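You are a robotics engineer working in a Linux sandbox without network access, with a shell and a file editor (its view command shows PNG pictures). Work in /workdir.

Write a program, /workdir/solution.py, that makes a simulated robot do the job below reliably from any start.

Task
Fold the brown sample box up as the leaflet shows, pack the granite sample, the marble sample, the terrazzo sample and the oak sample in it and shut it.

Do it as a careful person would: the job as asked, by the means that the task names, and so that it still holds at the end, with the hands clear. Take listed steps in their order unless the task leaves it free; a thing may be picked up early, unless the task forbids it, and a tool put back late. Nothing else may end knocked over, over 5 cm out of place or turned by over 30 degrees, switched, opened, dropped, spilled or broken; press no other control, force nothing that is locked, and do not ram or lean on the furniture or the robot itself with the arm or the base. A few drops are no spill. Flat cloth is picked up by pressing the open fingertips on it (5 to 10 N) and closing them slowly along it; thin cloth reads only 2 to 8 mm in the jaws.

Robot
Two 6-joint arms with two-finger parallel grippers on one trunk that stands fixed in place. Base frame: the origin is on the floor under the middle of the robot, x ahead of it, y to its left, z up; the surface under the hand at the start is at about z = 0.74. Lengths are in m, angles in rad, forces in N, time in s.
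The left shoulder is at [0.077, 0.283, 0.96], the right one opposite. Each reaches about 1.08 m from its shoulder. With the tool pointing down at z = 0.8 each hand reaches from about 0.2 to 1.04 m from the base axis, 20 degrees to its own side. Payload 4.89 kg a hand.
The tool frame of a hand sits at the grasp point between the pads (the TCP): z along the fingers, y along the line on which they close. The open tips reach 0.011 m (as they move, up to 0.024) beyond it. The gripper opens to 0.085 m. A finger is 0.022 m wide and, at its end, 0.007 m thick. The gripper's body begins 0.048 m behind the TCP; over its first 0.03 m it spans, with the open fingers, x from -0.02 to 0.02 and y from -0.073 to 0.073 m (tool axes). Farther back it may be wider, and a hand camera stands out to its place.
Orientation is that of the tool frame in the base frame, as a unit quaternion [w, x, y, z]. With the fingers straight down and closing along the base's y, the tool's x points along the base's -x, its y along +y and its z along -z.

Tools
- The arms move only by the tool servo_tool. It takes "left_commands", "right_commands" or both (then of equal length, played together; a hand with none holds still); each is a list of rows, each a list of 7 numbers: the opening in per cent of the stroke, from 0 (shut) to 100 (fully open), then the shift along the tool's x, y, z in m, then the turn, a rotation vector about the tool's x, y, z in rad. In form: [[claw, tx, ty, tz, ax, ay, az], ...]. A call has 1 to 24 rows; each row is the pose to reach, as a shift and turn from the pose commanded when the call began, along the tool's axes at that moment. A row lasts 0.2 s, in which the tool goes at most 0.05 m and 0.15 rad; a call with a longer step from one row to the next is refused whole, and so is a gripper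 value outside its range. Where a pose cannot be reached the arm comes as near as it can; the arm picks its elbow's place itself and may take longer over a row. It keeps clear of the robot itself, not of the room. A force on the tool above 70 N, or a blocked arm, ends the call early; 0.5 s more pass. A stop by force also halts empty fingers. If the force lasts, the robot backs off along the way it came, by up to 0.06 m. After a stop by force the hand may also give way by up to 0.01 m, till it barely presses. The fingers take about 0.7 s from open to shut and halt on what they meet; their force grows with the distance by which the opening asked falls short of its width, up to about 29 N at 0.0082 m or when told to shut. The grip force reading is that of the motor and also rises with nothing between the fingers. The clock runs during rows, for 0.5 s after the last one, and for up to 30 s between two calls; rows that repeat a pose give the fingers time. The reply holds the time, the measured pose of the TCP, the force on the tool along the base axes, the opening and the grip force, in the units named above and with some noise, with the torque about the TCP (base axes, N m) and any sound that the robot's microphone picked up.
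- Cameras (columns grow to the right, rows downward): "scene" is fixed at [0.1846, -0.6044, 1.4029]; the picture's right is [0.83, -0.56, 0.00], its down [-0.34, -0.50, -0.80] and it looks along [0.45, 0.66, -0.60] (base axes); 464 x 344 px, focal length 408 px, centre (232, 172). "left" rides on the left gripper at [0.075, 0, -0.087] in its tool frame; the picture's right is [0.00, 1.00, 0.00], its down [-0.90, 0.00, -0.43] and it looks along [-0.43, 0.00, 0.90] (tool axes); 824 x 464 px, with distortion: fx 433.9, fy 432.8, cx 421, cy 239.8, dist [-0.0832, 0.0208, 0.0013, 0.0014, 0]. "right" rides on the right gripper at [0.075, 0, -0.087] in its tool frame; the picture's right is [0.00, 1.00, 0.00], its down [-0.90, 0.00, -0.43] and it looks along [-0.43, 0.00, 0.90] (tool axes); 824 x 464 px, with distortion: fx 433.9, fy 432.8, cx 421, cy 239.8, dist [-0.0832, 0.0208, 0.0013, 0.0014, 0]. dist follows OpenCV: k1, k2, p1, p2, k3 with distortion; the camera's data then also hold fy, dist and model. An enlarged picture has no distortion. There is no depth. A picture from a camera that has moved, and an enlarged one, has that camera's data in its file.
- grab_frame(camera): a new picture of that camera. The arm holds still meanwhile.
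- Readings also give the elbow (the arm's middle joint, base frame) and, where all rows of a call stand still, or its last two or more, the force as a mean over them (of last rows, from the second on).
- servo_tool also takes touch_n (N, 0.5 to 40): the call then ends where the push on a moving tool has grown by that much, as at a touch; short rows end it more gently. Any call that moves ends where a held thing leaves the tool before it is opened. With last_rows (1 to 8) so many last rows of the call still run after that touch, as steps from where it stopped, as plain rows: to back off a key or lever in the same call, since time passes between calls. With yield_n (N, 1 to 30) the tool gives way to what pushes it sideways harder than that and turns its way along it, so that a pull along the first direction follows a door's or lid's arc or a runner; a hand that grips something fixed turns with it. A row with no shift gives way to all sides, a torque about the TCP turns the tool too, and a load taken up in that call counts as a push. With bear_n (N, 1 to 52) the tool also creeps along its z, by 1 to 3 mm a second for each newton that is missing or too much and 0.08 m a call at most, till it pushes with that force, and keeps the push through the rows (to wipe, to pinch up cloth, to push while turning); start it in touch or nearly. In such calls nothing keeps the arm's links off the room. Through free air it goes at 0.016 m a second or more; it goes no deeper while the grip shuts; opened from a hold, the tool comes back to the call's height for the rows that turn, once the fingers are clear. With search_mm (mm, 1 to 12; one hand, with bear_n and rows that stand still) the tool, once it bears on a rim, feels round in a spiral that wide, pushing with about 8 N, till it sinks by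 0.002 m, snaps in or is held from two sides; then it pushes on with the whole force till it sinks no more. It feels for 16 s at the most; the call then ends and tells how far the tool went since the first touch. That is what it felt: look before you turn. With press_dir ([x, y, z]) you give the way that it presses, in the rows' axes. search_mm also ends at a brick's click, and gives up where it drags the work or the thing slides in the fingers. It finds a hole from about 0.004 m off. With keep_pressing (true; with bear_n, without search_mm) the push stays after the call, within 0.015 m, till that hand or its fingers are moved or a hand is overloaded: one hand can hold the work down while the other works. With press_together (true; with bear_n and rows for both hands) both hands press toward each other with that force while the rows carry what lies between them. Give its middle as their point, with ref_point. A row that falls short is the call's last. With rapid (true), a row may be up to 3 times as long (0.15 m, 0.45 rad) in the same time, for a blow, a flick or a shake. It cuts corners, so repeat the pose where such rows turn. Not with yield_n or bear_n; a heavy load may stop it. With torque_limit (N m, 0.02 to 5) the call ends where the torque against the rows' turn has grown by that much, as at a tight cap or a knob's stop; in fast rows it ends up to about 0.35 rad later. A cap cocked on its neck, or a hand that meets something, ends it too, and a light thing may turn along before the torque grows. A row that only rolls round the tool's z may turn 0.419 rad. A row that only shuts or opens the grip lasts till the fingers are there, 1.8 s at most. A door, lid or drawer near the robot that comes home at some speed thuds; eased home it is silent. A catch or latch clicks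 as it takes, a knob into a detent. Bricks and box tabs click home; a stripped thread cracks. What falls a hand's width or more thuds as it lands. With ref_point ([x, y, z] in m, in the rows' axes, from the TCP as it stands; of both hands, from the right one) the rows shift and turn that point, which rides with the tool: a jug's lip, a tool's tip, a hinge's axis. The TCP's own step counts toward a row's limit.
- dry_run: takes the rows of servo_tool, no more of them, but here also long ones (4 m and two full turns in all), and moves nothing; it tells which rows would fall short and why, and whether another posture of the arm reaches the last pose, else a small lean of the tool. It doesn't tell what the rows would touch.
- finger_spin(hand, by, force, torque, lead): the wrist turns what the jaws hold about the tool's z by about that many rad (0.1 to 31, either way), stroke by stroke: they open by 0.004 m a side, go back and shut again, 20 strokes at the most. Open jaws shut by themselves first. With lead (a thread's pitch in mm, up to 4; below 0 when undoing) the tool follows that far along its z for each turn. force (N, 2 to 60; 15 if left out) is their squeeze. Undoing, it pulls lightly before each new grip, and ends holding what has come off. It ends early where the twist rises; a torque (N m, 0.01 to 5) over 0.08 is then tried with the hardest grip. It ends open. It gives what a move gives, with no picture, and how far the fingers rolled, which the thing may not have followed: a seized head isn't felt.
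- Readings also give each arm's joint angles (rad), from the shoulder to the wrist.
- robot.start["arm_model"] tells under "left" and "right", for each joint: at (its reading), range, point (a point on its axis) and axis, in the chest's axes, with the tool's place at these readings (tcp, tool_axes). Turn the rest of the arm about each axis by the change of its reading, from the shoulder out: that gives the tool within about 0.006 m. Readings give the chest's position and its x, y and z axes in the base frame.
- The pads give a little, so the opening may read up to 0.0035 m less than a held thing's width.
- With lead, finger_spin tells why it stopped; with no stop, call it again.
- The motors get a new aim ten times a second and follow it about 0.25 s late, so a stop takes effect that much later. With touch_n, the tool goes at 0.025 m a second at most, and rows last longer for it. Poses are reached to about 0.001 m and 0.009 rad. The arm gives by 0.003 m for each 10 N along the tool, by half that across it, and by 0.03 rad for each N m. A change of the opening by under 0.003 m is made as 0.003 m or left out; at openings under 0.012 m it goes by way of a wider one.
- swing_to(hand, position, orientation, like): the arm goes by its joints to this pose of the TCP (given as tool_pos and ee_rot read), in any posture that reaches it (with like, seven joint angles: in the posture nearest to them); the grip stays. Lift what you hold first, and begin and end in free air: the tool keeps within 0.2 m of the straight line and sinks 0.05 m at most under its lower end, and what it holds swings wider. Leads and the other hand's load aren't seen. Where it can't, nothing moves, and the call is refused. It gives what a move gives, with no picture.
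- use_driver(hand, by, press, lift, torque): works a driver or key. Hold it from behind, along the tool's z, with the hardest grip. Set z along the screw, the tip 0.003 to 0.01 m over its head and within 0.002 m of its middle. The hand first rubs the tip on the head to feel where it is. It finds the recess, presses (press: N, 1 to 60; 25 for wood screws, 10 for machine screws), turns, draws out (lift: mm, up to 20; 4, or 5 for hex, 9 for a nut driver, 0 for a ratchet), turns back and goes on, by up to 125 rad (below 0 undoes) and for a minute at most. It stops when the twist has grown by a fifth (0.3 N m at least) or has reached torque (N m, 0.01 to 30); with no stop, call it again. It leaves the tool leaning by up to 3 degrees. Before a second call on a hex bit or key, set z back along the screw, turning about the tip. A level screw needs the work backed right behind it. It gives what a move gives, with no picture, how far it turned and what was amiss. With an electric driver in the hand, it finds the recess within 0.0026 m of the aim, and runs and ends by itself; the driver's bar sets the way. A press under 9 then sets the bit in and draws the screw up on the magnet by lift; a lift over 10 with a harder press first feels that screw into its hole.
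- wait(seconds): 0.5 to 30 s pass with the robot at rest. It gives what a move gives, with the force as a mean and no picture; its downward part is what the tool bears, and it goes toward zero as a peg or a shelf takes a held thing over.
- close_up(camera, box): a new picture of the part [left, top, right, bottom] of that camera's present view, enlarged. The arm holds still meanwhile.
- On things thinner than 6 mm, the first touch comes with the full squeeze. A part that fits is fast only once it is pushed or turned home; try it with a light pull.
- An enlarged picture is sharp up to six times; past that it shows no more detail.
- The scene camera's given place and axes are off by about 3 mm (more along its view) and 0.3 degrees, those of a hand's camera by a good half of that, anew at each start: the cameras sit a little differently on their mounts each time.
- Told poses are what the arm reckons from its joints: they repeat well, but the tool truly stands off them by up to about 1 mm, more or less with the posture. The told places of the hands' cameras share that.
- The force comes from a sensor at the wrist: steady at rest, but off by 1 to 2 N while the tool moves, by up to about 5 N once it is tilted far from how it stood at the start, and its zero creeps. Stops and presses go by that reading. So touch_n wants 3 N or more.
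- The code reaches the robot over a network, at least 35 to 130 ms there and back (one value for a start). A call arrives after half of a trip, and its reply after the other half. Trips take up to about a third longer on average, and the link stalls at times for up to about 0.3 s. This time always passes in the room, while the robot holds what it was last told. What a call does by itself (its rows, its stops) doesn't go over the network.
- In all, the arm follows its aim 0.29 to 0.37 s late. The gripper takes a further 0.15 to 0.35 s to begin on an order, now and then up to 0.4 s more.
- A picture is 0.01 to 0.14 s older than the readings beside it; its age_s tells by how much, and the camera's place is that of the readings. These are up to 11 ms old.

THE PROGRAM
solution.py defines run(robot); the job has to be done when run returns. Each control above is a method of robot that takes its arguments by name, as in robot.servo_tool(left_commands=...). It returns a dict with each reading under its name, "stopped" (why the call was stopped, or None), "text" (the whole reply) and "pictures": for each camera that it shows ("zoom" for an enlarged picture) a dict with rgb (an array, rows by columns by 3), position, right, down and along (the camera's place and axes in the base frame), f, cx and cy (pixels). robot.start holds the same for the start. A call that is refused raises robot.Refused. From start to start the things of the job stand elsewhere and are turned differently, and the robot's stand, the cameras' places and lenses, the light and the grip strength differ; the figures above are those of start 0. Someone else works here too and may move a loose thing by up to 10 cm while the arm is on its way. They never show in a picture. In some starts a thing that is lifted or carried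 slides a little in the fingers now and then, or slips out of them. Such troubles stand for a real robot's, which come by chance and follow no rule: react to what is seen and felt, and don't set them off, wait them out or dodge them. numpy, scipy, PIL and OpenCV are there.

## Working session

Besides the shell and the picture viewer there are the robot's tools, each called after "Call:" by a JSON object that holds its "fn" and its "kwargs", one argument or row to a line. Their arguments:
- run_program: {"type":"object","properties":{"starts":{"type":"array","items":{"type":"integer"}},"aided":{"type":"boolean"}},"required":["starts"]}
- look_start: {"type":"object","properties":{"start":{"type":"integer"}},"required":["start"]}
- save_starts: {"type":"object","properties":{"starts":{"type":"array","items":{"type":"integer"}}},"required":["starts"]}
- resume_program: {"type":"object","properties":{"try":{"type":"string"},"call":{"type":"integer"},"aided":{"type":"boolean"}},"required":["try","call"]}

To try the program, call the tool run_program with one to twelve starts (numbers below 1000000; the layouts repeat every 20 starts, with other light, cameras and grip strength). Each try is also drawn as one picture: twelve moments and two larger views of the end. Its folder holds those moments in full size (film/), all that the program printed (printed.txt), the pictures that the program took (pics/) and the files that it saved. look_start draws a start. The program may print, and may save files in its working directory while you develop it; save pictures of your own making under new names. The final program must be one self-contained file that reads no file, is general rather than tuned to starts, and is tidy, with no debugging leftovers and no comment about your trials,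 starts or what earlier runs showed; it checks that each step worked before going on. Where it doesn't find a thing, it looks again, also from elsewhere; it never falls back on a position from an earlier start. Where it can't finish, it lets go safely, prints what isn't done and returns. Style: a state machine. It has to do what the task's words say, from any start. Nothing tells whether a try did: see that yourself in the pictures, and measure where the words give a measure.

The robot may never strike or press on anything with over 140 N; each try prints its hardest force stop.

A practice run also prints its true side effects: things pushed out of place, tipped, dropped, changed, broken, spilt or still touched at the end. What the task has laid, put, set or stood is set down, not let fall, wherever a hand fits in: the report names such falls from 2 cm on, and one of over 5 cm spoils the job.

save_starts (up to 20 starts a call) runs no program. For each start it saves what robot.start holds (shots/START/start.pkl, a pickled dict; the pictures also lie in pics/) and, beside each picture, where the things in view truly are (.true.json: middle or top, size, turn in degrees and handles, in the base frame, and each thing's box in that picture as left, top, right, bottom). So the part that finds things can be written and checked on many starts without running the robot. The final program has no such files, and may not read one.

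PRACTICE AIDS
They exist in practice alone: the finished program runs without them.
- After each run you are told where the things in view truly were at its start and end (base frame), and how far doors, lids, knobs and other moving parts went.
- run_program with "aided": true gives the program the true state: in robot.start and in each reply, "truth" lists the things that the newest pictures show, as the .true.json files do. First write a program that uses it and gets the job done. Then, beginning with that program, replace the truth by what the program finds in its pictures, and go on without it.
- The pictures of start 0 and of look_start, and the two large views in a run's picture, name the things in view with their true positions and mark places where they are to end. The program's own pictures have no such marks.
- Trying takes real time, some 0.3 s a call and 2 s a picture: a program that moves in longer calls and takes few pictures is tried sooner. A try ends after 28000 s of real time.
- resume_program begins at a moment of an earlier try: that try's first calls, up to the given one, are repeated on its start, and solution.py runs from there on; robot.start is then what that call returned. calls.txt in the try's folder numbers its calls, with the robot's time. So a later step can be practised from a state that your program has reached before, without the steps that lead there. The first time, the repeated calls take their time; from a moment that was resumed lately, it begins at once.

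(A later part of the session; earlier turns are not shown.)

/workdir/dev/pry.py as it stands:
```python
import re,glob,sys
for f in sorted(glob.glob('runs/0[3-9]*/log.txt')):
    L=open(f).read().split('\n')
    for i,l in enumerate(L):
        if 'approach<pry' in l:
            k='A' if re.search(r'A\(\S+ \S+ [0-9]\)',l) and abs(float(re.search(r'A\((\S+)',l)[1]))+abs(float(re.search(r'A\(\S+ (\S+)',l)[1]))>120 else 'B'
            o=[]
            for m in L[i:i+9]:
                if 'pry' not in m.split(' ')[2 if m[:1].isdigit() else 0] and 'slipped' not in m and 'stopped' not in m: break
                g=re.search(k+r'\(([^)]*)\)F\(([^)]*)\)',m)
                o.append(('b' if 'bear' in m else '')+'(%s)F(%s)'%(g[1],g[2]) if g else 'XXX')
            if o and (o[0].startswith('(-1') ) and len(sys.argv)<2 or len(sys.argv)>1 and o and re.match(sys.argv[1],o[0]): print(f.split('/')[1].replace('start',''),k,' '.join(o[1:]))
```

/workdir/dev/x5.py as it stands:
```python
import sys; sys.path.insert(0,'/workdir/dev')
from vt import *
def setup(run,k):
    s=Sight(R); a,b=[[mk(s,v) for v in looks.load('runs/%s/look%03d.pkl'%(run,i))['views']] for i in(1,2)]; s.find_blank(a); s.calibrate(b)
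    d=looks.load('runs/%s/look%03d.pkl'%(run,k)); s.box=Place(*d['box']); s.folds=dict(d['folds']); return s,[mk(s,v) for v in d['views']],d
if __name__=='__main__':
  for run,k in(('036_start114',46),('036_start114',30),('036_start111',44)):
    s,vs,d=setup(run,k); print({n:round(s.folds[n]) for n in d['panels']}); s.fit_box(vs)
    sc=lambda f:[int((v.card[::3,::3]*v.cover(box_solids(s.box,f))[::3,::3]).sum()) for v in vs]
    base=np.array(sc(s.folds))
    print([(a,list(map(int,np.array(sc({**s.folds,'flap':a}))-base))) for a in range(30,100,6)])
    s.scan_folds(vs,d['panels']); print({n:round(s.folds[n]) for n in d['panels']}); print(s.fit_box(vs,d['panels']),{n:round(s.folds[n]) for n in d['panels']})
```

Call:
{"fn": "run_program", "kwargs": {
  "starts": [202,167,193,200,201,210],
  "aided": true
}}

```text
start 202: the program ran to its end; ended at 172 s after 99 calls; force stops 0; side effects: none; picture: runs/056_start202/film.png
truly, at the start (base frame, m): brown sample box middle [0.639, 0.069, 0.741], turned -7.0 degrees; granite sample middle [0.89, 0.255, 0.75], turned 39.0 degrees; brown sample box inside top [0.64, 0.071, 0.743], turned -7.0 degrees; marble sample middle [0.704, 0.469, 0.75], turned -118.0 degrees; terrazzo sample middle [0.87, -0.113, 0.75], turned -143.0 degrees; oak sample middle [0.733, -0.385, 0.75], turned -162.0 degrees; brown sample box left lid wing middle [0.561, 0.301, 0.741], turned to 0.0 degrees (shut 90.0, open 0.0); brown sample box left back ear middle [0.538, 0.193, 0.741], turned to 0.0 degrees (shut 90.0, open 0.0); brown sample box lid middle [0.666, 0.285, 0.741], turned to 0.0 degrees (shut 90.0, open 0.0); brown sample box back wall middle [0.653, 0.18, 0.741], turned to -0.0 degrees (shut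 90.0, open 0.0); brown sample box lid flap middle [0.679, 0.386, 0.741], turned to 0.0 degrees (shut 90.0, open 0.0); brown sample box inner wall middle [0.619, -0.096, 0.741], turned to 0.0 degrees (shut 90.0, open 0.0); brown sample box left side middle [0.524, 0.084, 0.741], turned to 0.0 degrees (shut 90.0, open 0.0); brown sample box right lid wing middle [0.772, 0.275, 0.741], turned to 0.0 degrees (shut 90.0, open 0.0); brown sample box right back ear middle [0.768, 0.165, 0.741], turned to 0.0 degrees (shut 90.0, open 0.0); brown sample box wall top middle [0.622, -0.069, 0.741], turned to -0.0 degrees (shut 90.0, open 0.0)
truly, at the end (base frame, m): brown sample box middle [0.667, 0.057, 0.741], turned -7.0 degrees; granite sample middle [0.89, 0.255, 0.75], turned 39.0 degrees; brown sample box inside top [0.667, 0.058, 0.743], turned -7.0 degrees; marble sample middle [0.704, 0.469, 0.75], turned -118.0 degrees; terrazzo sample middle [0.87, -0.113, 0.75], turned -143.0 degrees; oak sample middle [0.733, -0.385, 0.75], turned -162.0 degrees; brown sample box left front ear middle [0.557, -0.043, 0.765], turned to -0.1 degrees (shut 90.0, open 0.0); brown sample box left back ear middle [0.584, 0.178, 0.765], turned to -0.1 degrees (shut 90.0, open 0.0); brown sample box wall top middle [0.65, -0.081, 0.742], turned to -0.0 degrees (shut 90.0, open 0.0); brown sample box front wall middle [0.653, -0.054, 0.742], turned to 0.2 degrees (shut 90.0, open 0.0); brown sample box back wall middle [0.68, 0.167, 0.742], turned to 0.2 degrees (shut 90.0, open 0.0); brown sample box left side middle [0.57, 0.068, 0.766], turned to 77.1 degrees (shut 90.0, open 0.0); brown sample box inner wall middle [0.646, -0.109, 0.742], turned to -0.0 degrees (shut 90.0, open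 0.0); brown sample box right back ear middle [0.776, 0.155, 0.765], turned to -0.3 degrees (shut 90.0, open 0.0); brown sample box right front ear middle [0.749, -0.067, 0.765], turned to -0.0 degrees (shut 90.0, open 0.0); brown sample box lid middle [0.693, 0.272, 0.742], turned to -0.2 degrees (shut 90.0, open 0.0)
truly, parts that move: brown sample box left lid wing turns from 90 (shut) to 0 (open) degrees: 0 at the start, 0 to 0 on the way, 0 at the end; brown sample box left back ear turns from 90 (shut) to 0 (open) degrees: 0 at the start, -0.1 to 0.2 on the way, -0.1 at the end; brown sample box lid turns from 90 (shut) to 0 (open) degrees: 0 at the start, -0.2 to 0 on the way, -0.2 at the end; brown sample box back wall turns from 90 (shut) to 0 (open) degrees: -0 at the start, -0 to 0.2 on the way, 0.2 at the end; brown sample box lid flap turns from 90 (shut) to 0 (open) degrees: 0 at the start, 0 to 0 on the way, 0 at the end; brown sample box inner wall turns from 90 (shut) to 0 (open) degrees: 0 at the start, 0 to 0 on the way, -0 at the end; brown sample box left side turns from 90 (shut) to 0 (open) degrees: 0 at the start, 0 to 132.3 on the way, 77.1 at the end; brown sample box right lid wing turns from 90 (shut) to 0 (open) degrees: 0 at the start, 0 to 0 on the way, 0 at the end
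snags 0 end t 172.0 Ls=77

start 167: the program ran to its end; ended at 167 s after 80 calls; force stops 0; side effects: none; picture: runs/056_start167/film.png
truly, at the start (base frame, m): brown sample box middle [0.631, -0.108, 0.741], turned 27.0 degrees; granite sample middle [0.787, 0.292, 0.75], turned 24.0 degrees; brown sample box inside top [0.63, -0.107, 0.743], turned 27.0 degrees; marble sample middle [0.829, -0.052, 0.75], turned 49.0 degrees; terrazzo sample middle [0.832, -0.278, 0.75], turned -136.0 degrees; oak sample middle [0.699, -0.516, 0.75], turned 137.0 degrees; brown sample box right lid wing middle [0.625, 0.136, 0.741], turned to 0.0 degrees (shut 90.0, open 0.0); brown sample box lid flap middle [0.486, 0.176, 0.741], turned to 0.0 degrees (shut 90.0, open 0.0); brown sample box lid middle [0.532, 0.085, 0.741], turned to -0.0 degrees (shut 90.0, open 0.0); brown sample box left front ear middle [0.578, -0.261, 0.741], turned to -0.0 degrees (shut 90.0, open 0.0); brown sample box inner wall middle [0.706, -0.257, 0.741], turned to -0.0 degrees (shut 90.0, open 0.0); brown sample box wall top middle [0.694, -0.232, 0.741], turned to -0.0 degrees (shut 90.0, open 0.0); brown sample box front wall middle [0.681, -0.208, 0.741], turned to -0.0 degrees (shut 90.0, open 0.0); brown sample box right back ear middle [0.684, 0.043, 0.741], turned to 0.0 degrees (shut 90.0, open 0.0); brown sample box back wall middle [0.58, -0.009, 0.741], turned to -0.0 degrees (shut 90.0, open 0.0); brown sample box left lid wing middle [0.436, 0.04, 0.741], turned to 0.0 degrees (shut 90.0, open 0.0)
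truly, at the end (base frame, m): brown sample box middle [0.631, -0.109, 0.741], turned 28.0 degrees; granite sample middle [0.787, 0.292, 0.75], turned 24.0 degrees; brown sample box inside top [0.63, -0.107, 0.743], turned 28.0 degrees; marble sample middle [0.829, -0.052, 0.75], turned 49.0 degrees; terrazzo sample middle [0.832, -0.278, 0.75], turned -136.0 degrees; oak sample middle [0.699, -0.516, 0.75], turned 137.0 degrees; brown sample box left front ear middle [0.597, -0.253, 0.765], turned to -0.0 degrees (shut 90.0, open 0.0); brown sample box left back ear middle [0.494, -0.055, 0.765], turned to -0.3 degrees (shut 90.0, open 0.0); brown sample box wall top middle [0.695, -0.232, 0.742], turned to -0.0 degrees (shut 90.0, open 0.0); brown sample box front wall middle [0.682, -0.207, 0.742], turned to 0.0 degrees (shut 90.0, open 0.0); brown sample box left side middle [0.545, -0.153, 0.766], turned to 78.2 degrees (shut 90.0, open 0.0); brown sample box back wall middle [0.579, -0.01, 0.742], turned to 0.2 degrees (shut 90.0, open 0.0); brown sample box inner wall middle [0.708, -0.256, 0.742], turned to -0.0 degrees (shut 90.0, open 0.0); brown sample box right front ear middle [0.769, -0.164, 0.765], turned to 0.0 degrees (shut 90.0, open 0.0); brown sample box right back ear middle [0.665, 0.034, 0.765], turned to -0.1 degrees (shut 90.0, open 0.0); brown sample box lid middle [0.53, 0.084, 0.742], turned to -0.2 degrees (shut 90.0, open 0.0)
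truly, parts that move: brown sample box right lid wing turns from 90 (shut) to 0 (open) degrees: 0 at the start, 0 to 0 on the way, 0 at the end; brown sample box lid flap turns from 90 (shut) to 0 (open) degrees: 0 at the start, 0 to 0 on the way, 0 at the end; brown sample box lid turns from 90 (shut) to 0 (open) degrees: -0 at the start, -0.2 to -0 on the way, -0.2 at the end; brown sample box left front ear turns from 90 (shut) to 0 (open) degrees: -0 at the start, -0 to -0 on the way, -0 at the end; brown sample box inner wall turns from 90 (shut) to 0 (open) degrees: -0 at the start, -0 to -0 on the way, -0 at the end; brown sample box wall top turns from 90 (shut) to 0 (open) degrees: -0 at the start, -0 to -0 on the way, -0 at the end; brown sample box front wall turns from 90 (shut) to 0 (open) degrees: -0 at the start, -0 to -0 on the way, 0 at the end; brown sample box right back ear turns from 90 (shut) to 0 (open) degrees: 0 at the start, -0.1 to 0.1 on the way, -0.1 at the end
snags 0 end t 167.0 Ls=78

start 193: the program ran to its end; ended at 155 s after 79 calls; force stops 0; side effects: none; picture: runs/056_start193/film.png
truly, at the start (base frame, m): brown sample box middle [0.445, -0.104, 0.741], turned -15.0 degrees; granite sample middle [0.381, 0.316, 0.75], turned -129.0 degrees; brown sample box inside top [0.446, -0.103, 0.743], turned -15.0 degrees; marble sample middle [0.67, 0.317, 0.75], turned 123.0 degrees; terrazzo sample middle [0.695, -0.446, 0.75], turned -169.0 degrees; oak sample middle [0.63, -0.218, 0.75], turned 149.0 degrees; brown sample box right front ear middle [0.528, -0.243, 0.741], turned to -0.0 degrees (shut 90.0, open 0.0); brown sample box right side middle [0.557, -0.135, 0.741], turned to 0.0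 degrees (shut 90.0, open 0.0); brown sample box front wall middle [0.416, -0.212, 0.741], turned to -0.0 degrees (shut 90.0, open 0.0); brown sample box wall top middle [0.409, -0.239, 0.741], turned to -0.0 degrees (shut 90.0, open 0.0); brown sample box inner wall middle [0.401, -0.265, 0.741], turned to -0.0 degrees (shut 90.0, open 0.0); leaflet middle [0.827, -0.121, 0.873], turned -87.0 degrees; brown sample box lid flap middle [0.529, 0.203, 0.741], turned to 0.0 degrees (shut 90.0, open 0.0); brown sample box right back ear middle [0.586, -0.028, 0.741], turned to 0.0 degrees (shut 90.0, open 0.0); brown sample box right lid wing middle [0.606, 0.08, 0.741], turned to 0.0 degrees (shut 90.0, open 0.0); brown sample box back wall middle [0.475, 0.003, 0.741], turned to -0.0 degrees (shut 90.0, open 0.0)
truly, at the end (base frame, m): brown sample box middle [0.446, -0.105, 0.741], turned -16.0 degrees; granite sample middle [0.381, 0.316, 0.75], turned -129.0 degrees; brown sample box inside top [0.447, -0.103, 0.743], turned -16.0 degrees; marble sample middle [0.67, 0.317, 0.75], turned 123.0 degrees; terrazzo sample middle [0.695, -0.446, 0.75], turned -169.0 degrees; oak sample middle [0.63, -0.218, 0.75], turned 149.0 degrees; brown sample box left front ear middle [0.322, -0.186, 0.765], turned to 0.0 degrees (shut 90.0, open 0.0); brown sample box left back ear middle [0.384, 0.028, 0.765], turned to 0.1 degrees (shut 90.0, open 0.0); brown sample box wall top middle [0.408, -0.239, 0.742], turned to -0.0 degrees (shut 90.0, open 0.0); brown sample box front wall middle [0.416, -0.212, 0.742], turned to 0.0 degrees (shut 90.0, open 0.0); brown sample box left side middle [0.353, -0.078, 0.765], turned to 75.9 degrees (shut 90.0, open 0.0); brown sample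 box back wall middle [0.477, 0.002, 0.742], turned to 0.1 degrees (shut 90.0, open 0.0); brown sample box inner wall middle [0.4, -0.265, 0.742], turned to -0.0 degrees (shut 90.0, open 0.0); brown sample box right front ear middle [0.508, -0.24, 0.765], turned to -0.0 degrees (shut 90.0, open 0.0); brown sample box right back ear middle [0.57, -0.025, 0.765], turned to -0.3 degrees (shut 90.0, open 0.0); brown sample box left lid wing middle [0.406, 0.136, 0.742], turned to -0.0 degrees (shut 90.0, open 0.0)
truly, parts that move: brown sample box right front ear turns from 90 (shut) to 0 (open) degrees: -0 at the start, -0 to -0 on the way, -0 at the end; brown sample box right side turns from 90 (shut) to 0 (open) degrees: 0 at the start, 0 to 133.9 on the way, 78.1 at the end; brown sample box front wall turns from 90 (shut) to 0 (open) degrees: -0 at the start, -0 to -0 on the way, 0 at the end; brown sample box wall top turns from 90 (shut) to 0 (open) degrees: -0 at the start, -0 to -0 on the way, -0 at the end; brown sample box inner wall turns from 90 (shut) to 0 (open) degrees: -0 at the start, -0 to -0 on the way, -0 at the end; brown sample box lid flap turns from 90 (shut) to 0 (open) degrees: 0 at the start, 0 to 0 on the way, 0 at the end; brown sample box right back ear turns from 90 (shut) to 0 (open) degrees: 0 at the start, -0.3 to 0.1 on the way, -0.3 at the end; brown sample box right lid wing turns from 90 (shut) to 0 (open) degrees: 0 at the start, 0 to 0 on the way, 0 at the end
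snags 0 end t 154.2 Ls=76

start 200: the program ran to its end; ended at 146 s after 79 calls; force stops 0; side effects: none; picture: runs/056_start200/film.png
truly, at the start (base frame, m): brown sample box middle [0.505, 0.07, 0.741], turned 8.0 degrees; granite sample middle [0.524, 0.444, 0.75], turned -103.0 degrees; brown sample box inside top [0.504, 0.071, 0.743], turned 8.0 degrees; marble sample middle [0.788, 0.309, 0.75], turned -105.0 degrees; terrazzo sample middle [0.727, 0.045, 0.75], turned 84.0 degrees; oak sample middle [0.809, -0.258, 0.75], turned -23.0 degrees; brown sample box inner wall middle [0.528, -0.095, 0.741], turned to -0.0 degrees (shut 90.0, open 0.0); brown sample box wall top middle [0.524, -0.068, 0.741], turned to -0.0 degrees (shut 90.0, open 0.0); brown sample box front wall middle [0.52, -0.041, 0.741], turned to -0.0 degrees (shut 90.0, open 0.0); brown sample box right front ear middle [0.635, -0.025, 0.741], turned to -0.0 degrees (shut 90.0, open 0.0); brown sample box left front ear middle [0.406, -0.058, 0.741], turned to -0.0 degrees (shut 90.0, open 0.0); brown sample box lid flap middle [0.459, 0.385, 0.741], turned to 0.0 degrees (shut 90.0, open 0.0); brown sample box lid middle [0.474, 0.285, 0.741], turned to 0.0 degrees (shut 90.0, open 0.0); brown sample box right lid wing middle [0.578, 0.303, 0.741], turned to 0.0 degrees (shut 90.0, open 0.0); brown sample box right side middle [0.62, 0.086, 0.741], turned to 0.0 degrees (shut 90.0, open 0.0); brown sample box left lid wing middle [0.368, 0.273, 0.741], turned to 0.0 degrees (shut 90.0, open 0.0)
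truly, at the end (base frame, m): brown sample box middle [0.506, 0.07, 0.741], turned 9.0 degrees; granite sample middle [0.524, 0.444, 0.75], turned -103.0 degrees; brown sample box inside top [0.506, 0.072, 0.743], turned 9.0 degrees; marble sample middle [0.788, 0.309, 0.75], turned -105.0 degrees; terrazzo sample middle [0.727, 0.045, 0.75], turned 84.0 degrees; oak sample middle [0.809, -0.258, 0.75], turned -23.0 degrees; brown sample box left front ear middle [0.428, -0.056, 0.765], turned to -0.0 degrees (shut 90.0, open 0.0); brown sample box left back ear middle [0.394, 0.165, 0.765], turned to -0.2 degrees (shut 90.0, open 0.0); brown sample box left side middle [0.41, 0.055, 0.766], turned to 77.2 degrees (shut 90.0, open 0.0); brown sample box wall top middle [0.527, -0.068, 0.742], turned to -0.0 degrees (shut 90.0, open 0.0); brown sample box front wall middle [0.523, -0.04, 0.742], turned to 0.0 degrees (shut 90.0, open 0.0); brown sample box back wall middle [0.489, 0.18, 0.742], turned to 0.2 degrees (shut 90.0, open 0.0); brown sample box inner wall middle [0.532, -0.095, 0.742], turned to -0.0 degrees (shut 90.0, open 0.0); brown sample box right front ear middle [0.619, -0.026, 0.765], turned to -0.2 degrees (shut 90.0, open 0.0); brown sample box right back ear middle [0.585, 0.194, 0.765], turned to -0.3 degrees (shut 90.0, open 0.0); brown sample box lid middle [0.473, 0.285, 0.742], turned to -0.2 degrees (shut 90.0, open 0.0)
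truly, parts that move: brown sample box inner wall turns from 90 (shut) to 0 (open) degrees: -0 at the start, -0 to -0 on the way, -0 at the end; brown sample box wall top turns from 90 (shut) to 0 (open) degrees: -0 at the start, -0 to -0 on the way, -0 at the end; brown sample box front wall turns from 90 (shut) to 0 (open) degrees: -0 at the start, -0 to -0 on the way, 0 at the end; brown sample box right front ear turns from 90 (shut) to 0 (open) degrees: -0 at the start, -0.2 to -0 on the way, -0.2 at the end; brown sample box left front ear turns from 90 (shut) to 0 (open) degrees: -0 at the start, -0 to -0 on the way, -0 at the end; brown sample box lid flap turns from 90 (shut) to 0 (open) degrees: 0 at the start, 0 to 0 on the way, 0 at the end; brown sample box lid turns from 90 (shut) to 0 (open) degrees: 0 at the start, -0.2 to 0 on the way, -0.2 at the end; brown sample box right lid wing turns from 90 (shut) to 0 (open) degrees: 0 at the start, 0 to 0 on the way, 0 at the end
snags 0 end t 145.6 Ls=77

start 201: the program ran to its end; ended at 156 s after 79 calls; force stops 0; side effects: none; picture: runs/056_start201/film.png
truly, at the start (base frame, m): brown sample box middle [0.496, 0.032, 0.741], turned -19.0 degrees; granite sample middle [0.506, 0.425, 0.75], turned 98.0 degrees; brown sample box inside top [0.496, 0.034, 0.743], turned -19.0 degrees; marble sample middle [0.755, 0.33, 0.75], turned 178.0 degrees; terrazzo sample middle [0.578, -0.289, 0.75], turned -79.0 degrees; oak sample middle [0.593, -0.39, 0.75], turned -126.0 degrees; brown sample box right front ear middle [0.569, -0.112, 0.741], turned to -0.0 degrees (shut 90.0, open 0.0); brown sample box lid middle [0.565, 0.238, 0.741], turned to 0.0 degrees (shut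 90.0, open 0.0); brown sample box left lid wing middle [0.466, 0.275, 0.741], turned to 0.0 degrees (shut 90.0, open 0.0); brown sample box back wall middle [0.531, 0.137, 0.741], turned to -0.0 degrees (shut 90.0, open 0.0); brown sample box left back ear middle [0.421, 0.174, 0.741], turned to 0.0 degrees (shut 90.0, open 0.0); brown sample box lid flap middle [0.598, 0.334, 0.741], turned to 0.0 degrees (shut 90.0, open 0.0); leaflet middle [0.892, -0.039, 0.873], turned -75.0 degrees; brown sample box right lid wing middle [0.667, 0.207, 0.741], turned to 0.0 degrees (shut 90.0, open 0.0); brown sample box right side middle [0.606, -0.005, 0.741], turned to 0.0 degrees (shut 90.0, open 0.0); brown sample box right back ear middle [0.641, 0.1, 0.741], turned to 0.0 degrees (shut 90.0, open 0.0)
truly, at the end (base frame, m): brown sample box middle [0.497, 0.032, 0.741], turned -19.0 degrees; granite sample middle [0.506, 0.425, 0.75], turned 98.0 degrees; brown sample box inside top [0.497, 0.033, 0.743], turned -19.0 degrees; marble sample middle [0.755, 0.33, 0.75], turned 178.0 degrees; terrazzo sample middle [0.578, -0.289, 0.75], turned -79.0 degrees; oak sample middle [0.593, -0.39, 0.75], turned -126.0 degrees; brown sample box left back ear middle [0.442, 0.168, 0.765], turned to -0.2 degrees (shut 90.0, open 0.0); brown sample box left front ear middle [0.368, -0.043, 0.765], turned to -0.0 degrees (shut 90.0, open 0.0); brown sample box wall top middle [0.45, -0.1, 0.742], turned to -0.0 degrees (shut 90.0, open 0.0); brown sample box back wall middle [0.533, 0.137, 0.742], turned to 0.1 degrees (shut 90.0, open 0.0); brown sample box front wall middle [0.46, -0.073, 0.742], turned to 0.0 degrees (shut 90.0, open 0.0); brown sample box left side middle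 [0.405, 0.064, 0.766], turned to 78.0 degrees (shut 90.0, open 0.0); brown sample box inner wall middle [0.441, -0.126, 0.742], turned to -0.0 degrees (shut 90.0, open 0.0); brown sample box right back ear middle [0.624, 0.104, 0.765], turned to -0.3 degrees (shut 90.0, open 0.0); brown sample box right front ear middle [0.55, -0.106, 0.765], turned to -0.3 degrees (shut 90.0, open 0.0); brown sample box left lid wing middle [0.469, 0.275, 0.742], turned to -0.0 degrees (shut 90.0, open 0.0)
truly, parts that move: brown sample box right front ear turns from 90 (shut) to 0 (open) degrees: -0 at the start, -0.3 to -0 on the way, -0.3 at the end; brown sample box lid turns from 90 (shut) to 0 (open) degrees: 0 at the start, -0.2 to 0 on the way, -0.2 at the end; brown sample box left lid wing turns from 90 (shut) to 0 (open) degrees: 0 at the start, 0 to 0 on the way, -0 at the end; brown sample box back wall turns from 90 (shut) to 0 (open) degrees: -0 at the start, -0 to 0.2 on the way, 0.1 at the end; brown sample box left back ear turns from 90 (shut) to 0 (open) degrees: 0 at the start, -0.2 to 0.2 on the way, -0.2 at the end; brown sample box lid flap turns from 90 (shut) to 0 (open) degrees: 0 at the start, 0 to 0 on the way, 0 at the end; brown sample box right lid wing turns from 90 (shut) to 0 (open) degrees: 0 at the start, 0 to 0 on the way, 0 at the end; brown sample box right side turns from 90 (shut) to 0 (open) degrees: 0 at the start, 0 to 134.3 on the way, 78.4 at the end
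snags 0 end t 155.4 Ls=78

start 210: the program ran to its end; ended at 153 s after 78 calls; force stops 0; side effects: none; picture: runs/056_start210/film.png
truly, at the start (base frame, m): brown sample box middle [0.533, 0.113, 0.741], turned 1.0 degrees; granite sample middle [0.465, 0.487, 0.75], turned -16.0 degrees; brown sample box inside top [0.533, 0.114, 0.743], turned 1.0 degrees; marble sample middle [0.653, 0.515, 0.75], turned -96.0 degrees; terrazzo sample middle [0.693, -0.159, 0.75], turned -68.0 degrees; brown sample box lid flap middle [0.528, 0.431, 0.741], turned to 0.0 degrees (shut 90.0, open 0.0); brown sample box inner wall middle [0.536, -0.054, 0.741], turned to -0.0 degrees (shut 90.0, open 0.0); brown sample box wall top middle [0.535, -0.027, 0.741], turned to -0.0 degrees (shut 90.0, open 0.0); brown sample box lid middle [0.529, 0.33, 0.741], turned to 0.0 degrees (shut 90.0, open 0.0); brown sample box front wall middle [0.535, 0.001, 0.741], turned to -0.0 degrees (shut 90.0, open 0.0); brown sample box right lid wing middle [0.635, 0.335, 0.741], turned to 0.0 degrees (shut 90.0, open 0.0); brown sample box right front ear middle [0.651, 0.002, 0.741], turned to -0.0 degrees (shut 90.0, open 0.0); brown sample box left lid wing middle [0.423, 0.331, 0.741], turned to 0.0 degrees (shut 90.0, open 0.0); brown sample box left front ear middle [0.419, -0.002, 0.741], turned to -0.0 degrees (shut 90.0, open 0.0); brown sample box back wall middle [0.531, 0.224, 0.741], turned to -0.0 degrees (shut 90.0, open 0.0); brown sample box right side middle [0.649, 0.114, 0.741], turned to 0.0 degrees (shut 90.0, open 0.0)
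truly, at the end (base frame, m): brown sample box middle [0.533, 0.113, 0.741], turned 2.0 degrees; granite sample middle [0.465, 0.487, 0.75], turned -16.0 degrees; brown sample box inside top [0.533, 0.114, 0.743], turned 2.0 degrees; marble sample middle [0.653, 0.515, 0.75], turned -96.0 degrees; terrazzo sample middle [0.693, -0.159, 0.75], turned -68.0 degrees; oak sample middle [0.397, -0.23, 0.75], turned -10.0 degrees; brown sample box left front ear middle [0.44, -0.002, 0.765], turned to -0.0 degrees (shut 90.0, open 0.0); brown sample box left back ear middle [0.434, 0.221, 0.765], turned to -0.3 degrees (shut 90.0, open 0.0); brown sample box wall top middle [0.537, -0.026, 0.742], turned to -0.0 degrees (shut 90.0, open 0.0); brown sample box front wall middle [0.536, 0.001, 0.742], turned to 0.0 degrees (shut 90.0, open 0.0); brown sample box back wall middle [0.53, 0.224, 0.742], turned to 0.2 degrees (shut 90.0, open 0.0); brown sample box left side middle [0.437, 0.11, 0.766], turned to 78.0 degrees (shut 90.0, open 0.0); brown sample box inner wall middle [0.538, -0.054, 0.742], turned to -0.0 degrees (shut 90.0, open 0.0); brown sample box right front ear middle [0.633, 0.003, 0.765], turned to -0.3 degrees (shut 90.0, open 0.0); brown sample box right back ear middle [0.627, 0.226, 0.765], turned to -0.1 degrees (shut 90.0, open 0.0); brown sample box left lid wing middle [0.422, 0.33, 0.742], turned to -0.0 degrees (shut 90.0, open 0.0)
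truly, parts that move: brown sample box lid flap turns from 90 (shut) to 0 (open) degrees: 0 at the start, 0 to 0 on the way, 0 at the end; brown sample box inner wall turns from 90 (shut) to 0 (open) degrees: -0 at the start, -0 to -0 on the way, -0 at the end; brown sample box wall top turns from 90 (shut) to 0 (open) degrees: -0 at the start, -0 to -0 on the way, -0 at the end; brown sample box lid turns from 90 (shut) to 0 (open) degrees: 0 at the start, -0.2 to 0 on the way, -0.2 at the end; brown sample box front wall turns from 90 (shut) to 0 (open) degrees: -0 at the start, -0 to -0 on the way, 0 at the end; brown sample box right lid wing turns from 90 (shut) to 0 (open) degrees: 0 at the start, 0 to 0 on the way, 0 at the end; brown sample box right front ear turns from 90 (shut) to 0 (open) degrees: -0 at the start, -0.3 to -0 on the way, -0.3 at the end; brown sample box left lid wing turns from 90 (shut) to 0 (open) degrees: 0 at the start, 0 to 0 on the way, -0 at the end
snags 0 end t 152.3 Ls=78
```

```bash
cd /workdir; python3 dev/pry.py '\(-?1[0-9][0-9]' | grep "^056" | cut -c1-220; grep -A8 "make_room" runs/056_start202/log.txt | cut -c1-120 | head -24; grep -h "edge\|see002" runs/056*/log.txt
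```

```text
056_167 B (157 30 -0)F(-0 1 2) b(157 30 -0)F(-1 2 5) (152 30 -0)F(16 1 2) b(152 30 -0)F(21 -1 1) (147 31 19)F(21 1 3) (143 31 27)F(20 2 7) (131 31 39)F(15 4 12)
056_167 A (-157 -30 -0)F(-2 1 4) (-151 -30 0)F(-21 -1 11) b(-151 -30 0)F(-26 -2 13) (-148 -29 16)F(-20 -1 0) (-142 -30 28)F(-20 -1 7) (-128 -30 40)F(-12 -0 9)
056_193 A (157 -29 -0)F(-1 -1 4) (153 -30 1)F(20 -1 -0) (148 -30 20)F(20 -1 2) (144 -30 28)F(18 -2 6) (133 -30 40)F(15 -3 11)
056_193 B (-157 55 -0)F(-2 2 5) (-150 55 0)F(-17 -0 6) b(-150 55 0)F(-23 1 10) (-147 56 16)F(-21 3 1) (-141 56 26)F(-22 3 6) (-129 56 40)F(-17 5 15)
056_200 A (157 -30 0)F(-0 -0 3) (152 -31 0)F(22 1 1) (148 -31 19)F(20 -0 2) (143 -31 27)F(18 0 5) (132 -31 40)F(15 -2 11)
056_200 A (-157 -55 0)F(-1 -1 6) (-151 -55 0)F(-20 1 13) b(-151 -55 0)F(-25 -0 14) (-146 -56 15)F(-21 -2 0) (-142 -56 25)F(-21 -2 6) (-125 -55 36)F(-7 1 4)
056_201 A (157 -30 -0)F(0 0 4) (153 -30 1)F(21 0 -0) (149 -30 20)F(19 -0 2) (144 -30 29)F(18 -1 6) (132 -30 41)F(13 -4 11)
056_201 B (-157 30 -0)F(-2 1 4) (-151 30 -0)F(-20 0 12) b(-151 30 0)F(-25 0 13) (-148 30 15)F(-23 3 1) (-143 30 26)F(-25 3 8) (-126 30 36)F(-7 1 2)
056_202 A (157 -30 0)F(2 0 3) b(157 -30 0)F(0 -2 4) (152 -30 1)F(19 3 0) (148 -30 19)F(20 2 2) (144 -31 27)F(18 -1 5) (132 -30 40)F(14 -2 10)
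056_202 A (-157 -30 0)F(-0 1 4) (-151 -30 1)F(-19 -2 11) b(-151 -30 1)F(-25 -3 12) (-147 -31 16)F(-21 -1 1) (-142 -31 26)F(-21 -2 6) (-126 -30 36)F(-7 -1 4)
056_210 B (157 30 0)F(1 1 3) (151 30 1)F(22 -1 -0) (147 31 20)F(18 0 1) (142 31 28)F(17 1 4) (131 31 40)F(14 2 10)
056_210 A (-157 -30 0)F(-3 1 5) (-151 -30 -0)F(-21 -2 9) b(-151 -30 -0)F(-25 -2 10) (-148 -30 16)F(-20 -2 0) (-142 -30 28)F(-21 -3 7) (-128 -30 40)F(-10 -1 5)
62 t102 pin<make_room A(-0 69 8)F(-1 -2 9) Rs=78 |1 0
63 t104 bear<pin A(-0 69 8)F(1 -1 12) Rs=78 |1 0
64 t105 travel<look A(-0 69 8)F(1 -1 13) Rs=78 |1 0
  see006 look q[95] box(640 68 -7.4) e[-0.1 -0.6 -0. ] 
66 t108 make_room A(33 55 8)F(-5 0 13) Rs=78 |27 -9
67 t109 ease_off<unpin A(33 55 9)F(0 1 2) Rs=78 |27 -9
68 t110 unpin<make_room A(33 55 14)F(0 0 0) Rs=78 |27 -9
70 t114 travel<look  |-6 4
  see007 look q[95 94] box(666 56 -7.3) e[ 0.6 -0.1  0.1] siF=77 siN=-2
75 t120 travel<pin B(-1 15 75)F(0 0 -0) Rs=78 |-1 0
76 t123 approach<pin B(-0 15 16)F(0 -0 -0) Rs=78 |-1 0
77 t125 pin<raise_sides B(0 15 8)F(-12 -1 40) Rs=78 |0 0
78 t126 bear<pin B(0 15 8)F(4 -3 45) Rs=78 |0 0
79 t127 bear<pin B(0 15 8)F(6 -2 49) Rs=78 |0 0
80 t130 travel<look B(0 15 8)F(6 -2 49) Rs=78 |0 0
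  see002 calibrate q[94 93 90 86 91 90] box(630 -108 26.8) e[-1.2  0.2 -0.2] 
  edge 436.0
  see002 calibrate q[95 96 95 95 96 94] box(444 -104 -15.2) e[-0.4 -0.6  0. ] 
  edge 292.0
  see002 calibrate q[95 96 96 94 95 93] box(504 71 8.1) e[-0.6  0.6 -0.1] 
  edge 340.0
  see002 calibrate q[95 94 93 93 94 94] box(495 31 -18.7) e[-0.5 -0.7 -0. ] 
  edge 340.0
  see002 calibrate q[91 94 87 94 94 87] box(640 68 -7.0) e[ 0.9 -0.5  0.1] 
  edge 482.0
  see002 calibrate q[96 95 95 87 93 95] box(533 113 1.1) e[ 0.  -0.1  0.2] 
  edge 294.0
```

```bash
cd /workdir; grep "see0" runs/047_start185/log.txt | cut -c1-150 | head -14; grep "see0" runs/056_start167/log.txt | cut -c1-150; cat dev/x7.py
```

```text
  see001 survey q[96 65 95 71] box(659 70 24.9) e[0.1 2.9 0.1] 
  see002 calibrate q[92 92 81 63 95 90] box(659 70 24.6) e[ 0.5  2.9 -0.1] 
  see003 look q[91 88] box(659 70 24.8) e[ 0.4  3.3 -0. ] BAD siF=0 siN=-2(-2)
  see004 look q[91] box(660 70 24.9) e[0.7 2.4 0. ] 
  see005 look q[92 86] RELOC box(659 70 25.1) e[0.3 3.2 0.1] BAD siF=78 siN=-2
  see006 look q[85] RELOC box(659 71 25.2) e[0.2 3.8 0.1] BAD 
  see007 look q[91 88] RELOC box(659 70 25.2) e[0.4 3.  0.1] BAD siF=78 siN=79(+1)
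  see008 look q[90 88] RELOC box(659 70 25.2) e[0.6 2.8 0.1] siF=78 siN=79(+1) feN=0(+0) feF=2(+2) beF=3(+3) beN=1(+1)
  see009 look q[95] box(659 70 24.9) e[2.  3.1 0. ] BAD 
  see010 look q[87] RELOC box(659 71 24.5) e[ 1.4  3.5 -0. ] BAD 
  see011 look q[90] box(659 70 24.5) e[1.3 2.5 0. ] 
  see012 look q[90] box(661 71 24.9) e[1.6 2.1 0. ] 
  see013 look q[89 89] RELOC box(660 70 24.8) e[ 0.9  2.1 -0. ] siF=78 siN=80(+1) feN=88(-1) feF=92(+2) beF=92(+4) beN=89(+2)
  see014 look q[89 90] box(660 70 24.9) e[1.3 1.8 0.1] fr=-7(-7) BAD to=8(+8) in=4(+4)
  see001 survey q[82 86 91 82] box(628 -106 26.9) e[-1.3  2.9 -0.1] 
  see002 calibrate q[94 93 90 86 91 90] box(630 -108 26.8) e[-1.2  0.2 -0.2] 
  see003 look q[92 83] RELOC box(630 -109 26.9) e[-1.3 -0.  -0.1] siF=1 siN=-3(-3)
  see004 look q[94] box(629 -109 26.8) e[-1.9 -0.2  0.1] 
  see005 look q[85 80] RELOC box(629 -109 27.3) e[-0.7  0.5 -0.2] siF=78 siN=-4
  see006 look q[89] RELOC box(630 -109 27.4) e[-0.1  0.4  0.1] 
  see007 look q[93 89] box(630 -109 27.5) e[-0.9  0.6 -0.1] siF=77 siN=79(+1)
from x5 import *
run,k=sys.argv[1],int(sys.argv[2]); s,vs,d=setup(run,k); q=[]; fb=Sight.fit_box
s.fit_box=lambda *a,**k: (q.append(fb(s,*a,**k)),q[-1])[1]
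print(s.follow(vs,d['panels']),[np.int32(x*100) for x in q],{sn(n):round(s.folds[n]) for n in d['panels']},err(s,truth(d))[0])
cv2.imwrite('/tmp/v.png',looks.sheet([draw(v,box_solids(s.box,s.folds),v.card) for v in vs]+[v['pic']['rgb'][...,::-1] for v in d['views']],2,.8))
```

```bash
cd /workdir; ls; wc -l src/*.py solution.py; ls runs | tail -20; awk 'length>120' src/*.py | wc -l
```

```text
dev
lg
pics
runs
shots
solution.py
src
src_bak1
src_bak2
src_bak3
start0
   245 src/a_base.py
   364 src/b_vision.py
   262 src/c_robot.py
   542 src/d_job.py
   219 src/e_job.py
   127 src/z_aid.py
  1764 solution.py
  3523 total
047_start180
047_start182
047_start185
047_start186
047_start190
047_start193
048_start176
049_start176
050_start193
051_start193
052_start193
053_start193
054_start193
055_start167
056_start167
056_start193
056_start200
056_start201
056_start202
056_start210
39
```

```bash
cd /workdir; cat dev/build.py; cat src/a_base.py
```

```text
"""build.py dev|final [stop=STATE] [resume=STATE run=034_start6] [extra=file]"""
import sys,pickle,numpy as np
mode=sys.argv[1]; o=dict(a.split('=') for a in sys.argv[2:])
parts=['a_base','b_vision','c_robot','d_job','e_job']+['z_aid']*(mode=='dev')
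s='\n\n\n'.join(open('/workdir/src/%s.py'%p).read().strip('\n') for p in parts).replace('\n\n\n    # ---- packing','\n\n    # ---- packing')+'\n'
if 'stop' in o: s+='STOP=%r\n'%o['stop']
if 'resume' in o:
    sys.path.insert(0,'/workdir/dev'); import vt
    n=int(o['run'].split('start')[1]); st=pickle.load(open('/workdir/shots/%d/start.pkl'%(n if n<40 else n%20),'rb'))
    import os
    if os.path.exists('runs/%s/look001.pkl'%o['run']):
        S=vt.Sight(vt.R); a,b=[[vt.mk(S,v) for v in vt.looks.load('runs/%s/look%03d.pkl'%(o['run'],k))['views']] for k in(1,2)]; S.find_blank(a); S.calibrate(b); S.find_leaflet(a+b); S.find_table_edge(a+b)
    else:
        import fv; S,vs=fv.survey(o['run']); S.find_leaflet(vs); S.find_table_edge(vs)
    import json,glob; T0={t['name']:t for f in glob.glob('/workdir/shots/%d/pics/*.true.json'%(n%20)) for t in json.load(open(f))['things'] if t['name'].endswith('sample')}; s+='T0=%r\n'%T0
    s+='TEDGE=%r\n'%float(S.table_edge)
    def pl(x): return {k:pl(v) for k,v in x.items()} if isinstance(x,dict) else np.array(x).tolist()
    s+='RESUME=%r; START0=%r\nCAMS=%r\nLEAFPTS=%r\n'%(o['resume'],pl({k:st[k] for k in('arm_model','chest position')}),[[pl(c.offset),pl(c.cast),c.gain] for c in S.cameras.values()],pl(np.int32(S.leaflet)))
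if 'extra' in o: s+=open(o['extra']).read()
open('/workdir/solution.py','w').write(s); compile(s,'solution.py','exec')
"""Fold the sample box as the leaflet shows, pack the four samples in it and shut it.

Lengths are in mm and angles in degrees; only Rig and View speak the robot's units.
The work is laid out in the box's own frame: u leads away from the robot, v toward the
lid and z up from the table. The "front" hand is the one on the side of the front wall,
the "rear" hand the one on the side of the lid.
"""
import re
from collections import Counter, namedtuple
from contextlib import suppress
from itertools import product

import cv2
import numpy as np
from scipy import ndimage
from scipy.spatial import cKDTree
from scipy.spatial.distance import cdist
from scipy.spatial.transform import Rotation

U, V, Z = np.eye(3)
TABLE = 740.0
NEAR, FAR = -1, 1


class Snag(Exception):
    """A step did not go as it should; the hands back off and it is tried again."""


def best(options, merit_of, enough):
    """The first option whose merit is enough, else the one with most; and that merit."""
    rated = []
    for option in options:
        rated.append((option, merit_of(option)))
        if rated[-1][1] >= enough:
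            break
    return max(rated, key=lambda pair: pair[1])


# ------------------------------------------------------------------ geometry

def vec(*xs):
    return np.array(xs, float)


def unit(v):
    return v / np.linalg.norm(v)


def sin(deg):
    return np.sin(np.radians(deg))


def cos(deg):
    return np.cos(np.radians(deg))


def swing(a, b, deg):
    """The direction a, turned by deg toward b."""
    return a * cos(deg) + b * sin(deg)


def turn(rotvec):
    """The matrix of a rotation vector in degrees."""
    return cv2.Rodrigues(np.radians(rotvec))[0]


def turn_between(a, b):
    """The rotation vector, in the axes a, that turns them into the axes b."""
    return np.degrees(Rotation.from_matrix(a.T @ b).as_rotvec())


Pose = namedtuple("Pose", "point axes gap")  # of a TCP in the base frame; gap None keeps the opening


def between(a, b, share):
    return Pose(a.point + (b.point - a.point) * share, a.axes @ turn(turn_between(a.axes, b.axes) * share), b.gap)


def interpolate(starts, ways, step, twist):
    """Cut the hands' ways, which run side by side, into steps of at most that length and turn."""
    now, steps = {hand: starts[hand] for hand in ways}, []
    for i in range(max(map(len, ways.values()))):
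        goal = {hand: way[min(i, len(way) - 1)] for hand, way in ways.items()}
        goal = {hand: p if p.gap is not None else p._replace(gap=now[hand].gap) for hand, p in goal.items()}
        count = max(max(np.linalg.norm(goal[h].point - now[h].point) / step,
                        np.linalg.norm(turn_between(now[h].axes, goal[h].axes)) / twist) for h in ways)
        count = max(1, int(np.ceil(count)))
        steps += [{h: between(now[h], goal[h], (j + 1) / count) for h in ways} for j in range(count)]
        now = goal
    return steps


def pointing(along, camera):
    """Tool axes with the fingers along a direction and the camera as near as may be to a side."""
    z = unit(along)
    x = unit(camera - z * (camera @ z))
    return np.c_[x, np.cross(z, x), z]


def leaning(toward, deg, camera):
    """Tool axes with the fingers down and the wrist leaning toward a side."""
    return pointing(-swing(Z, toward, deg), camera)


DOWN = pointing(-Z, -U)


def tip(gap=0):
    """The middle between the fingertips, in tool axes."""
    return vec(0, 0, np.interp(gap, [0, 20, 43, 60, 75, 85], [24, 24, 22, 19, 15, 11.5]))


def tip_edge(axes, toward):
    """The point of the shut fingertips that lies farthest in a direction, in tool axes."""
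    x, y, _ = toward @ axes
    return tip() + vec(11 * np.sign(x) * (abs(x) > 0.02), 7 * np.sign(y) * (abs(y) > 0.02), 0)


# ------------------------------------------------------------------ the box

CARD = 2.9
MID = CARD / 2
SIDE_U, WALL_V, EAR_V = 91.5, 86.5, 83.2
WALL, WALL_TOP, INNER_WALL = 49.1, 6.8, 47.7
LID, WING_U, FLAP = 163.1, 87.0, 41.0
RIM = WALL + CARD
SAMPLE = vec(48, 60, 20)
SAMPLE_NAMES = ["granite", "marble", "terrazzo", "oak"]
# Where the samples go, and which side of them the jaws span. The middle comes first, since
# the fingers need the room beside it; the upper layer is a reserve.
Slot = namedtuple("Slot", "u v width layer heading", defaults=(0, 0))
SLOTS = [Slot(0, 36, 48), Slot(0, -33, 48), Slot(53.5, 1.5, 60), Slot(-53.5, 1.5, 60), Slot(0, 36, 48, 1), Slot(0, -33, 48, 1)]
LEAFLET_LEAN = 33

Panel = namedtuple("Panel", "parent hinge outward outline")  # as it lies in the flat blank


def cut_blank():
    """The panels of the blank; those that come in pairs are named (kind, NEAR or FAR)."""
    def both_sides(half):
        return half + [(-u, v) for u, v in reversed(half)]

    panels = {
        "floor": (None, (0, 0), V, both_sides([(91.5, -86.5), (91.5, 86.5)])),
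        "front": ("floor", (0, -86.5), -V, both_sides([(93, -86.5), (93, -135.5)])),
        "top": ("front", (0, -135.5), -V, both_sides([(88.7, -135.5), (88.7, -142.3)])),
        "inner": ("top", (0, -142.3), -V, both_sides([(88.7, -142.3), (86, -190)])),
        "back": ("floor", (0, 86.5), V, both_sides([(91.7, 86.5), (91.7, 135.6)])),
        "lid": ("back", (0, 135.6), V, both_sides([(88, 135.6), (88, 298.7)])),
        "flap": ("lid", (0, 298.7), V, both_sides([(82, 298.7), (70.5, 339.5)])),
    }
    pairs = {
        "side": ("floor", (91.5, 0), U, [(91.5, -83.5), (139.2, -83.5), (139.2, 83.5), (91.5, 83.5)]),
        "front ear": ("side", (0, -83.2), -V,
                      [(94.5, -83.2), (139, -83.2), (139, -123.5), (129, -143.5), (94.5, -143.5)]),
        "back ear": ("side", (0, 83.2), V, [(94.5, 83.2), (139, 83.2), (139, 119.5), (129, 139.5), (94.5, 139.5)]),
        "tab": ("inner", (0, -190), -V, [(69, -190), (67, -193), (37, -193), (35, -190)]),
        "wing": ("lid", (87, 0), U,
                 [(87, 142), (94, 144), (102, 149), (111, 158), (119, 170), (128, 187), (128, 276), (87, 292)]),
    }
    blank = {name: Panel(parent, vec(*hinge, MID), outward, vec(*[(u, v, MID) for u, v in outline]))
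             for name, (parent, hinge, outward, outline) in panels.items()}
    for (kind, (parent, hinge, outward, outline)), s in product(pairs.items(), (NEAR, FAR)):
        flip = vec(s, 1, 1)
        blank[kind, s] = Panel((parent, s) if parent in pairs else parent, vec(*hinge, MID) * flip, outward * flip,
                               vec(*[(u, v, MID) for u, v in outline]) * flip)
    return blank


BLANK = cut_blank()
CREASES = [name for name in BLANK if name != "floor" and name[0] != "tab"]


class Place:
    """A frame on the table, mirrored if its sense is -1."""

    def __init__(self, x, y, heading, sense=1, height=0):
        self.x, self.y, self.heading, self.sense = x, y, heading, sense
        self.origin = vec(x, y, TABLE + height)
        self.axes = np.c_[swing(U, V, heading), sense * swing(V, -U, heading), Z]

    def to_base(self, points):
        return self.origin + points @ self.axes.T

    def from_base(self, points):
        return (points - self.origin) @ self.axes

    def distance(self, other):
        return np.linalg.norm(self.origin - other.origin)

    def pose(self, point, axes=DOWN, ref=tip(), gap=None):
        """The pose that puts the tool's point ref at a point of this frame."""
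        return Pose(self.to_base(point - axes @ ref), self.axes @ axes * vec(1, self.sense, 1), gap)

    def where(self, pose, ref=tip()):
        """Where in this frame a pose puts the tool's point ref."""
        return self.from_base(pose.point + pose.axes @ (ref * vec(1, self.sense, 1)))


def fold_up(folds):
    """For each panel, the rotation and shift that take it from the flat blank to these fold angles."""
    moves = {None: (np.eye(3), np.zeros(3))}
    for name, panel in BLANK.items():
        axes, shift = moves[panel.parent]
        fold = turn(vec(panel.outward[1], -panel.outward[0], 0) * folds.get(name, 0))
        moves[name] = axes @ fold, shift + axes @ (panel.hinge - fold @ panel.hinge)
    return moves


def lid_axes(back, lid):
    """The middle of the lid's hinge, the way along the lid and the normal on its inner face."""
    return vec(0, WALL_V, MID) + WALL * swing(V, Z, back), swing(V, Z, back + lid), swing(Z, -V, back + lid)


def on_panel(hinge, outward, inward, angle, reach):
    """The point of a panel's outer face at that reach from its hinge, when folded toward inward."""
    return hinge + reach * swing(outward, inward, angle) - MID * swing(inward, -outward, angle)


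def box_solids(place, folds):
    """The corners of each panel, in the base frame."""
    moves = fold_up(folds)
    return [place.to_base(np.vstack([panel.outline - Z * MID, panel.outline + Z * MID]) @ moves[name][0].T + moves[name][1])
            for name, panel in BLANK.items()]


def sample_solids(place, depth=SAMPLE[2]):
    """The corners of a sample, from its top down to that depth."""
    return [place.to_base(np.array(list(product((-0.5, 0.5), (-0.5, 0.5), (1, 1 - depth / SAMPLE[2])))) * SAMPLE)]


def box_points(place, folds, spacing=8):
    """Points that cover the box, in the base frame."""
    moves, points = fold_up(folds), []
    for name, panel in BLANK.items():
        low, high = panel.outline.min(0), panel.outline.max(0)
        grid = product(*(np.linspace(low[i], high[i], int((high[i] - low[i]) / spacing) + 2) for i in range(2)), [MID])
        points.append(np.array(list(grid)) @ moves[name][0].T + moves[name][1])
    return place.to_base(np.vstack(points))


def sample_points(place, level=1, share=1):
    """A grid of points across that share of a sample, at a level from its bottom (0) to its top (1)."""
    steps = np.linspace(-0.5, 0.5, 10) * share
    return place.to_base(np.array(list(product(steps, steps, [level]))) * SAMPLE)
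```

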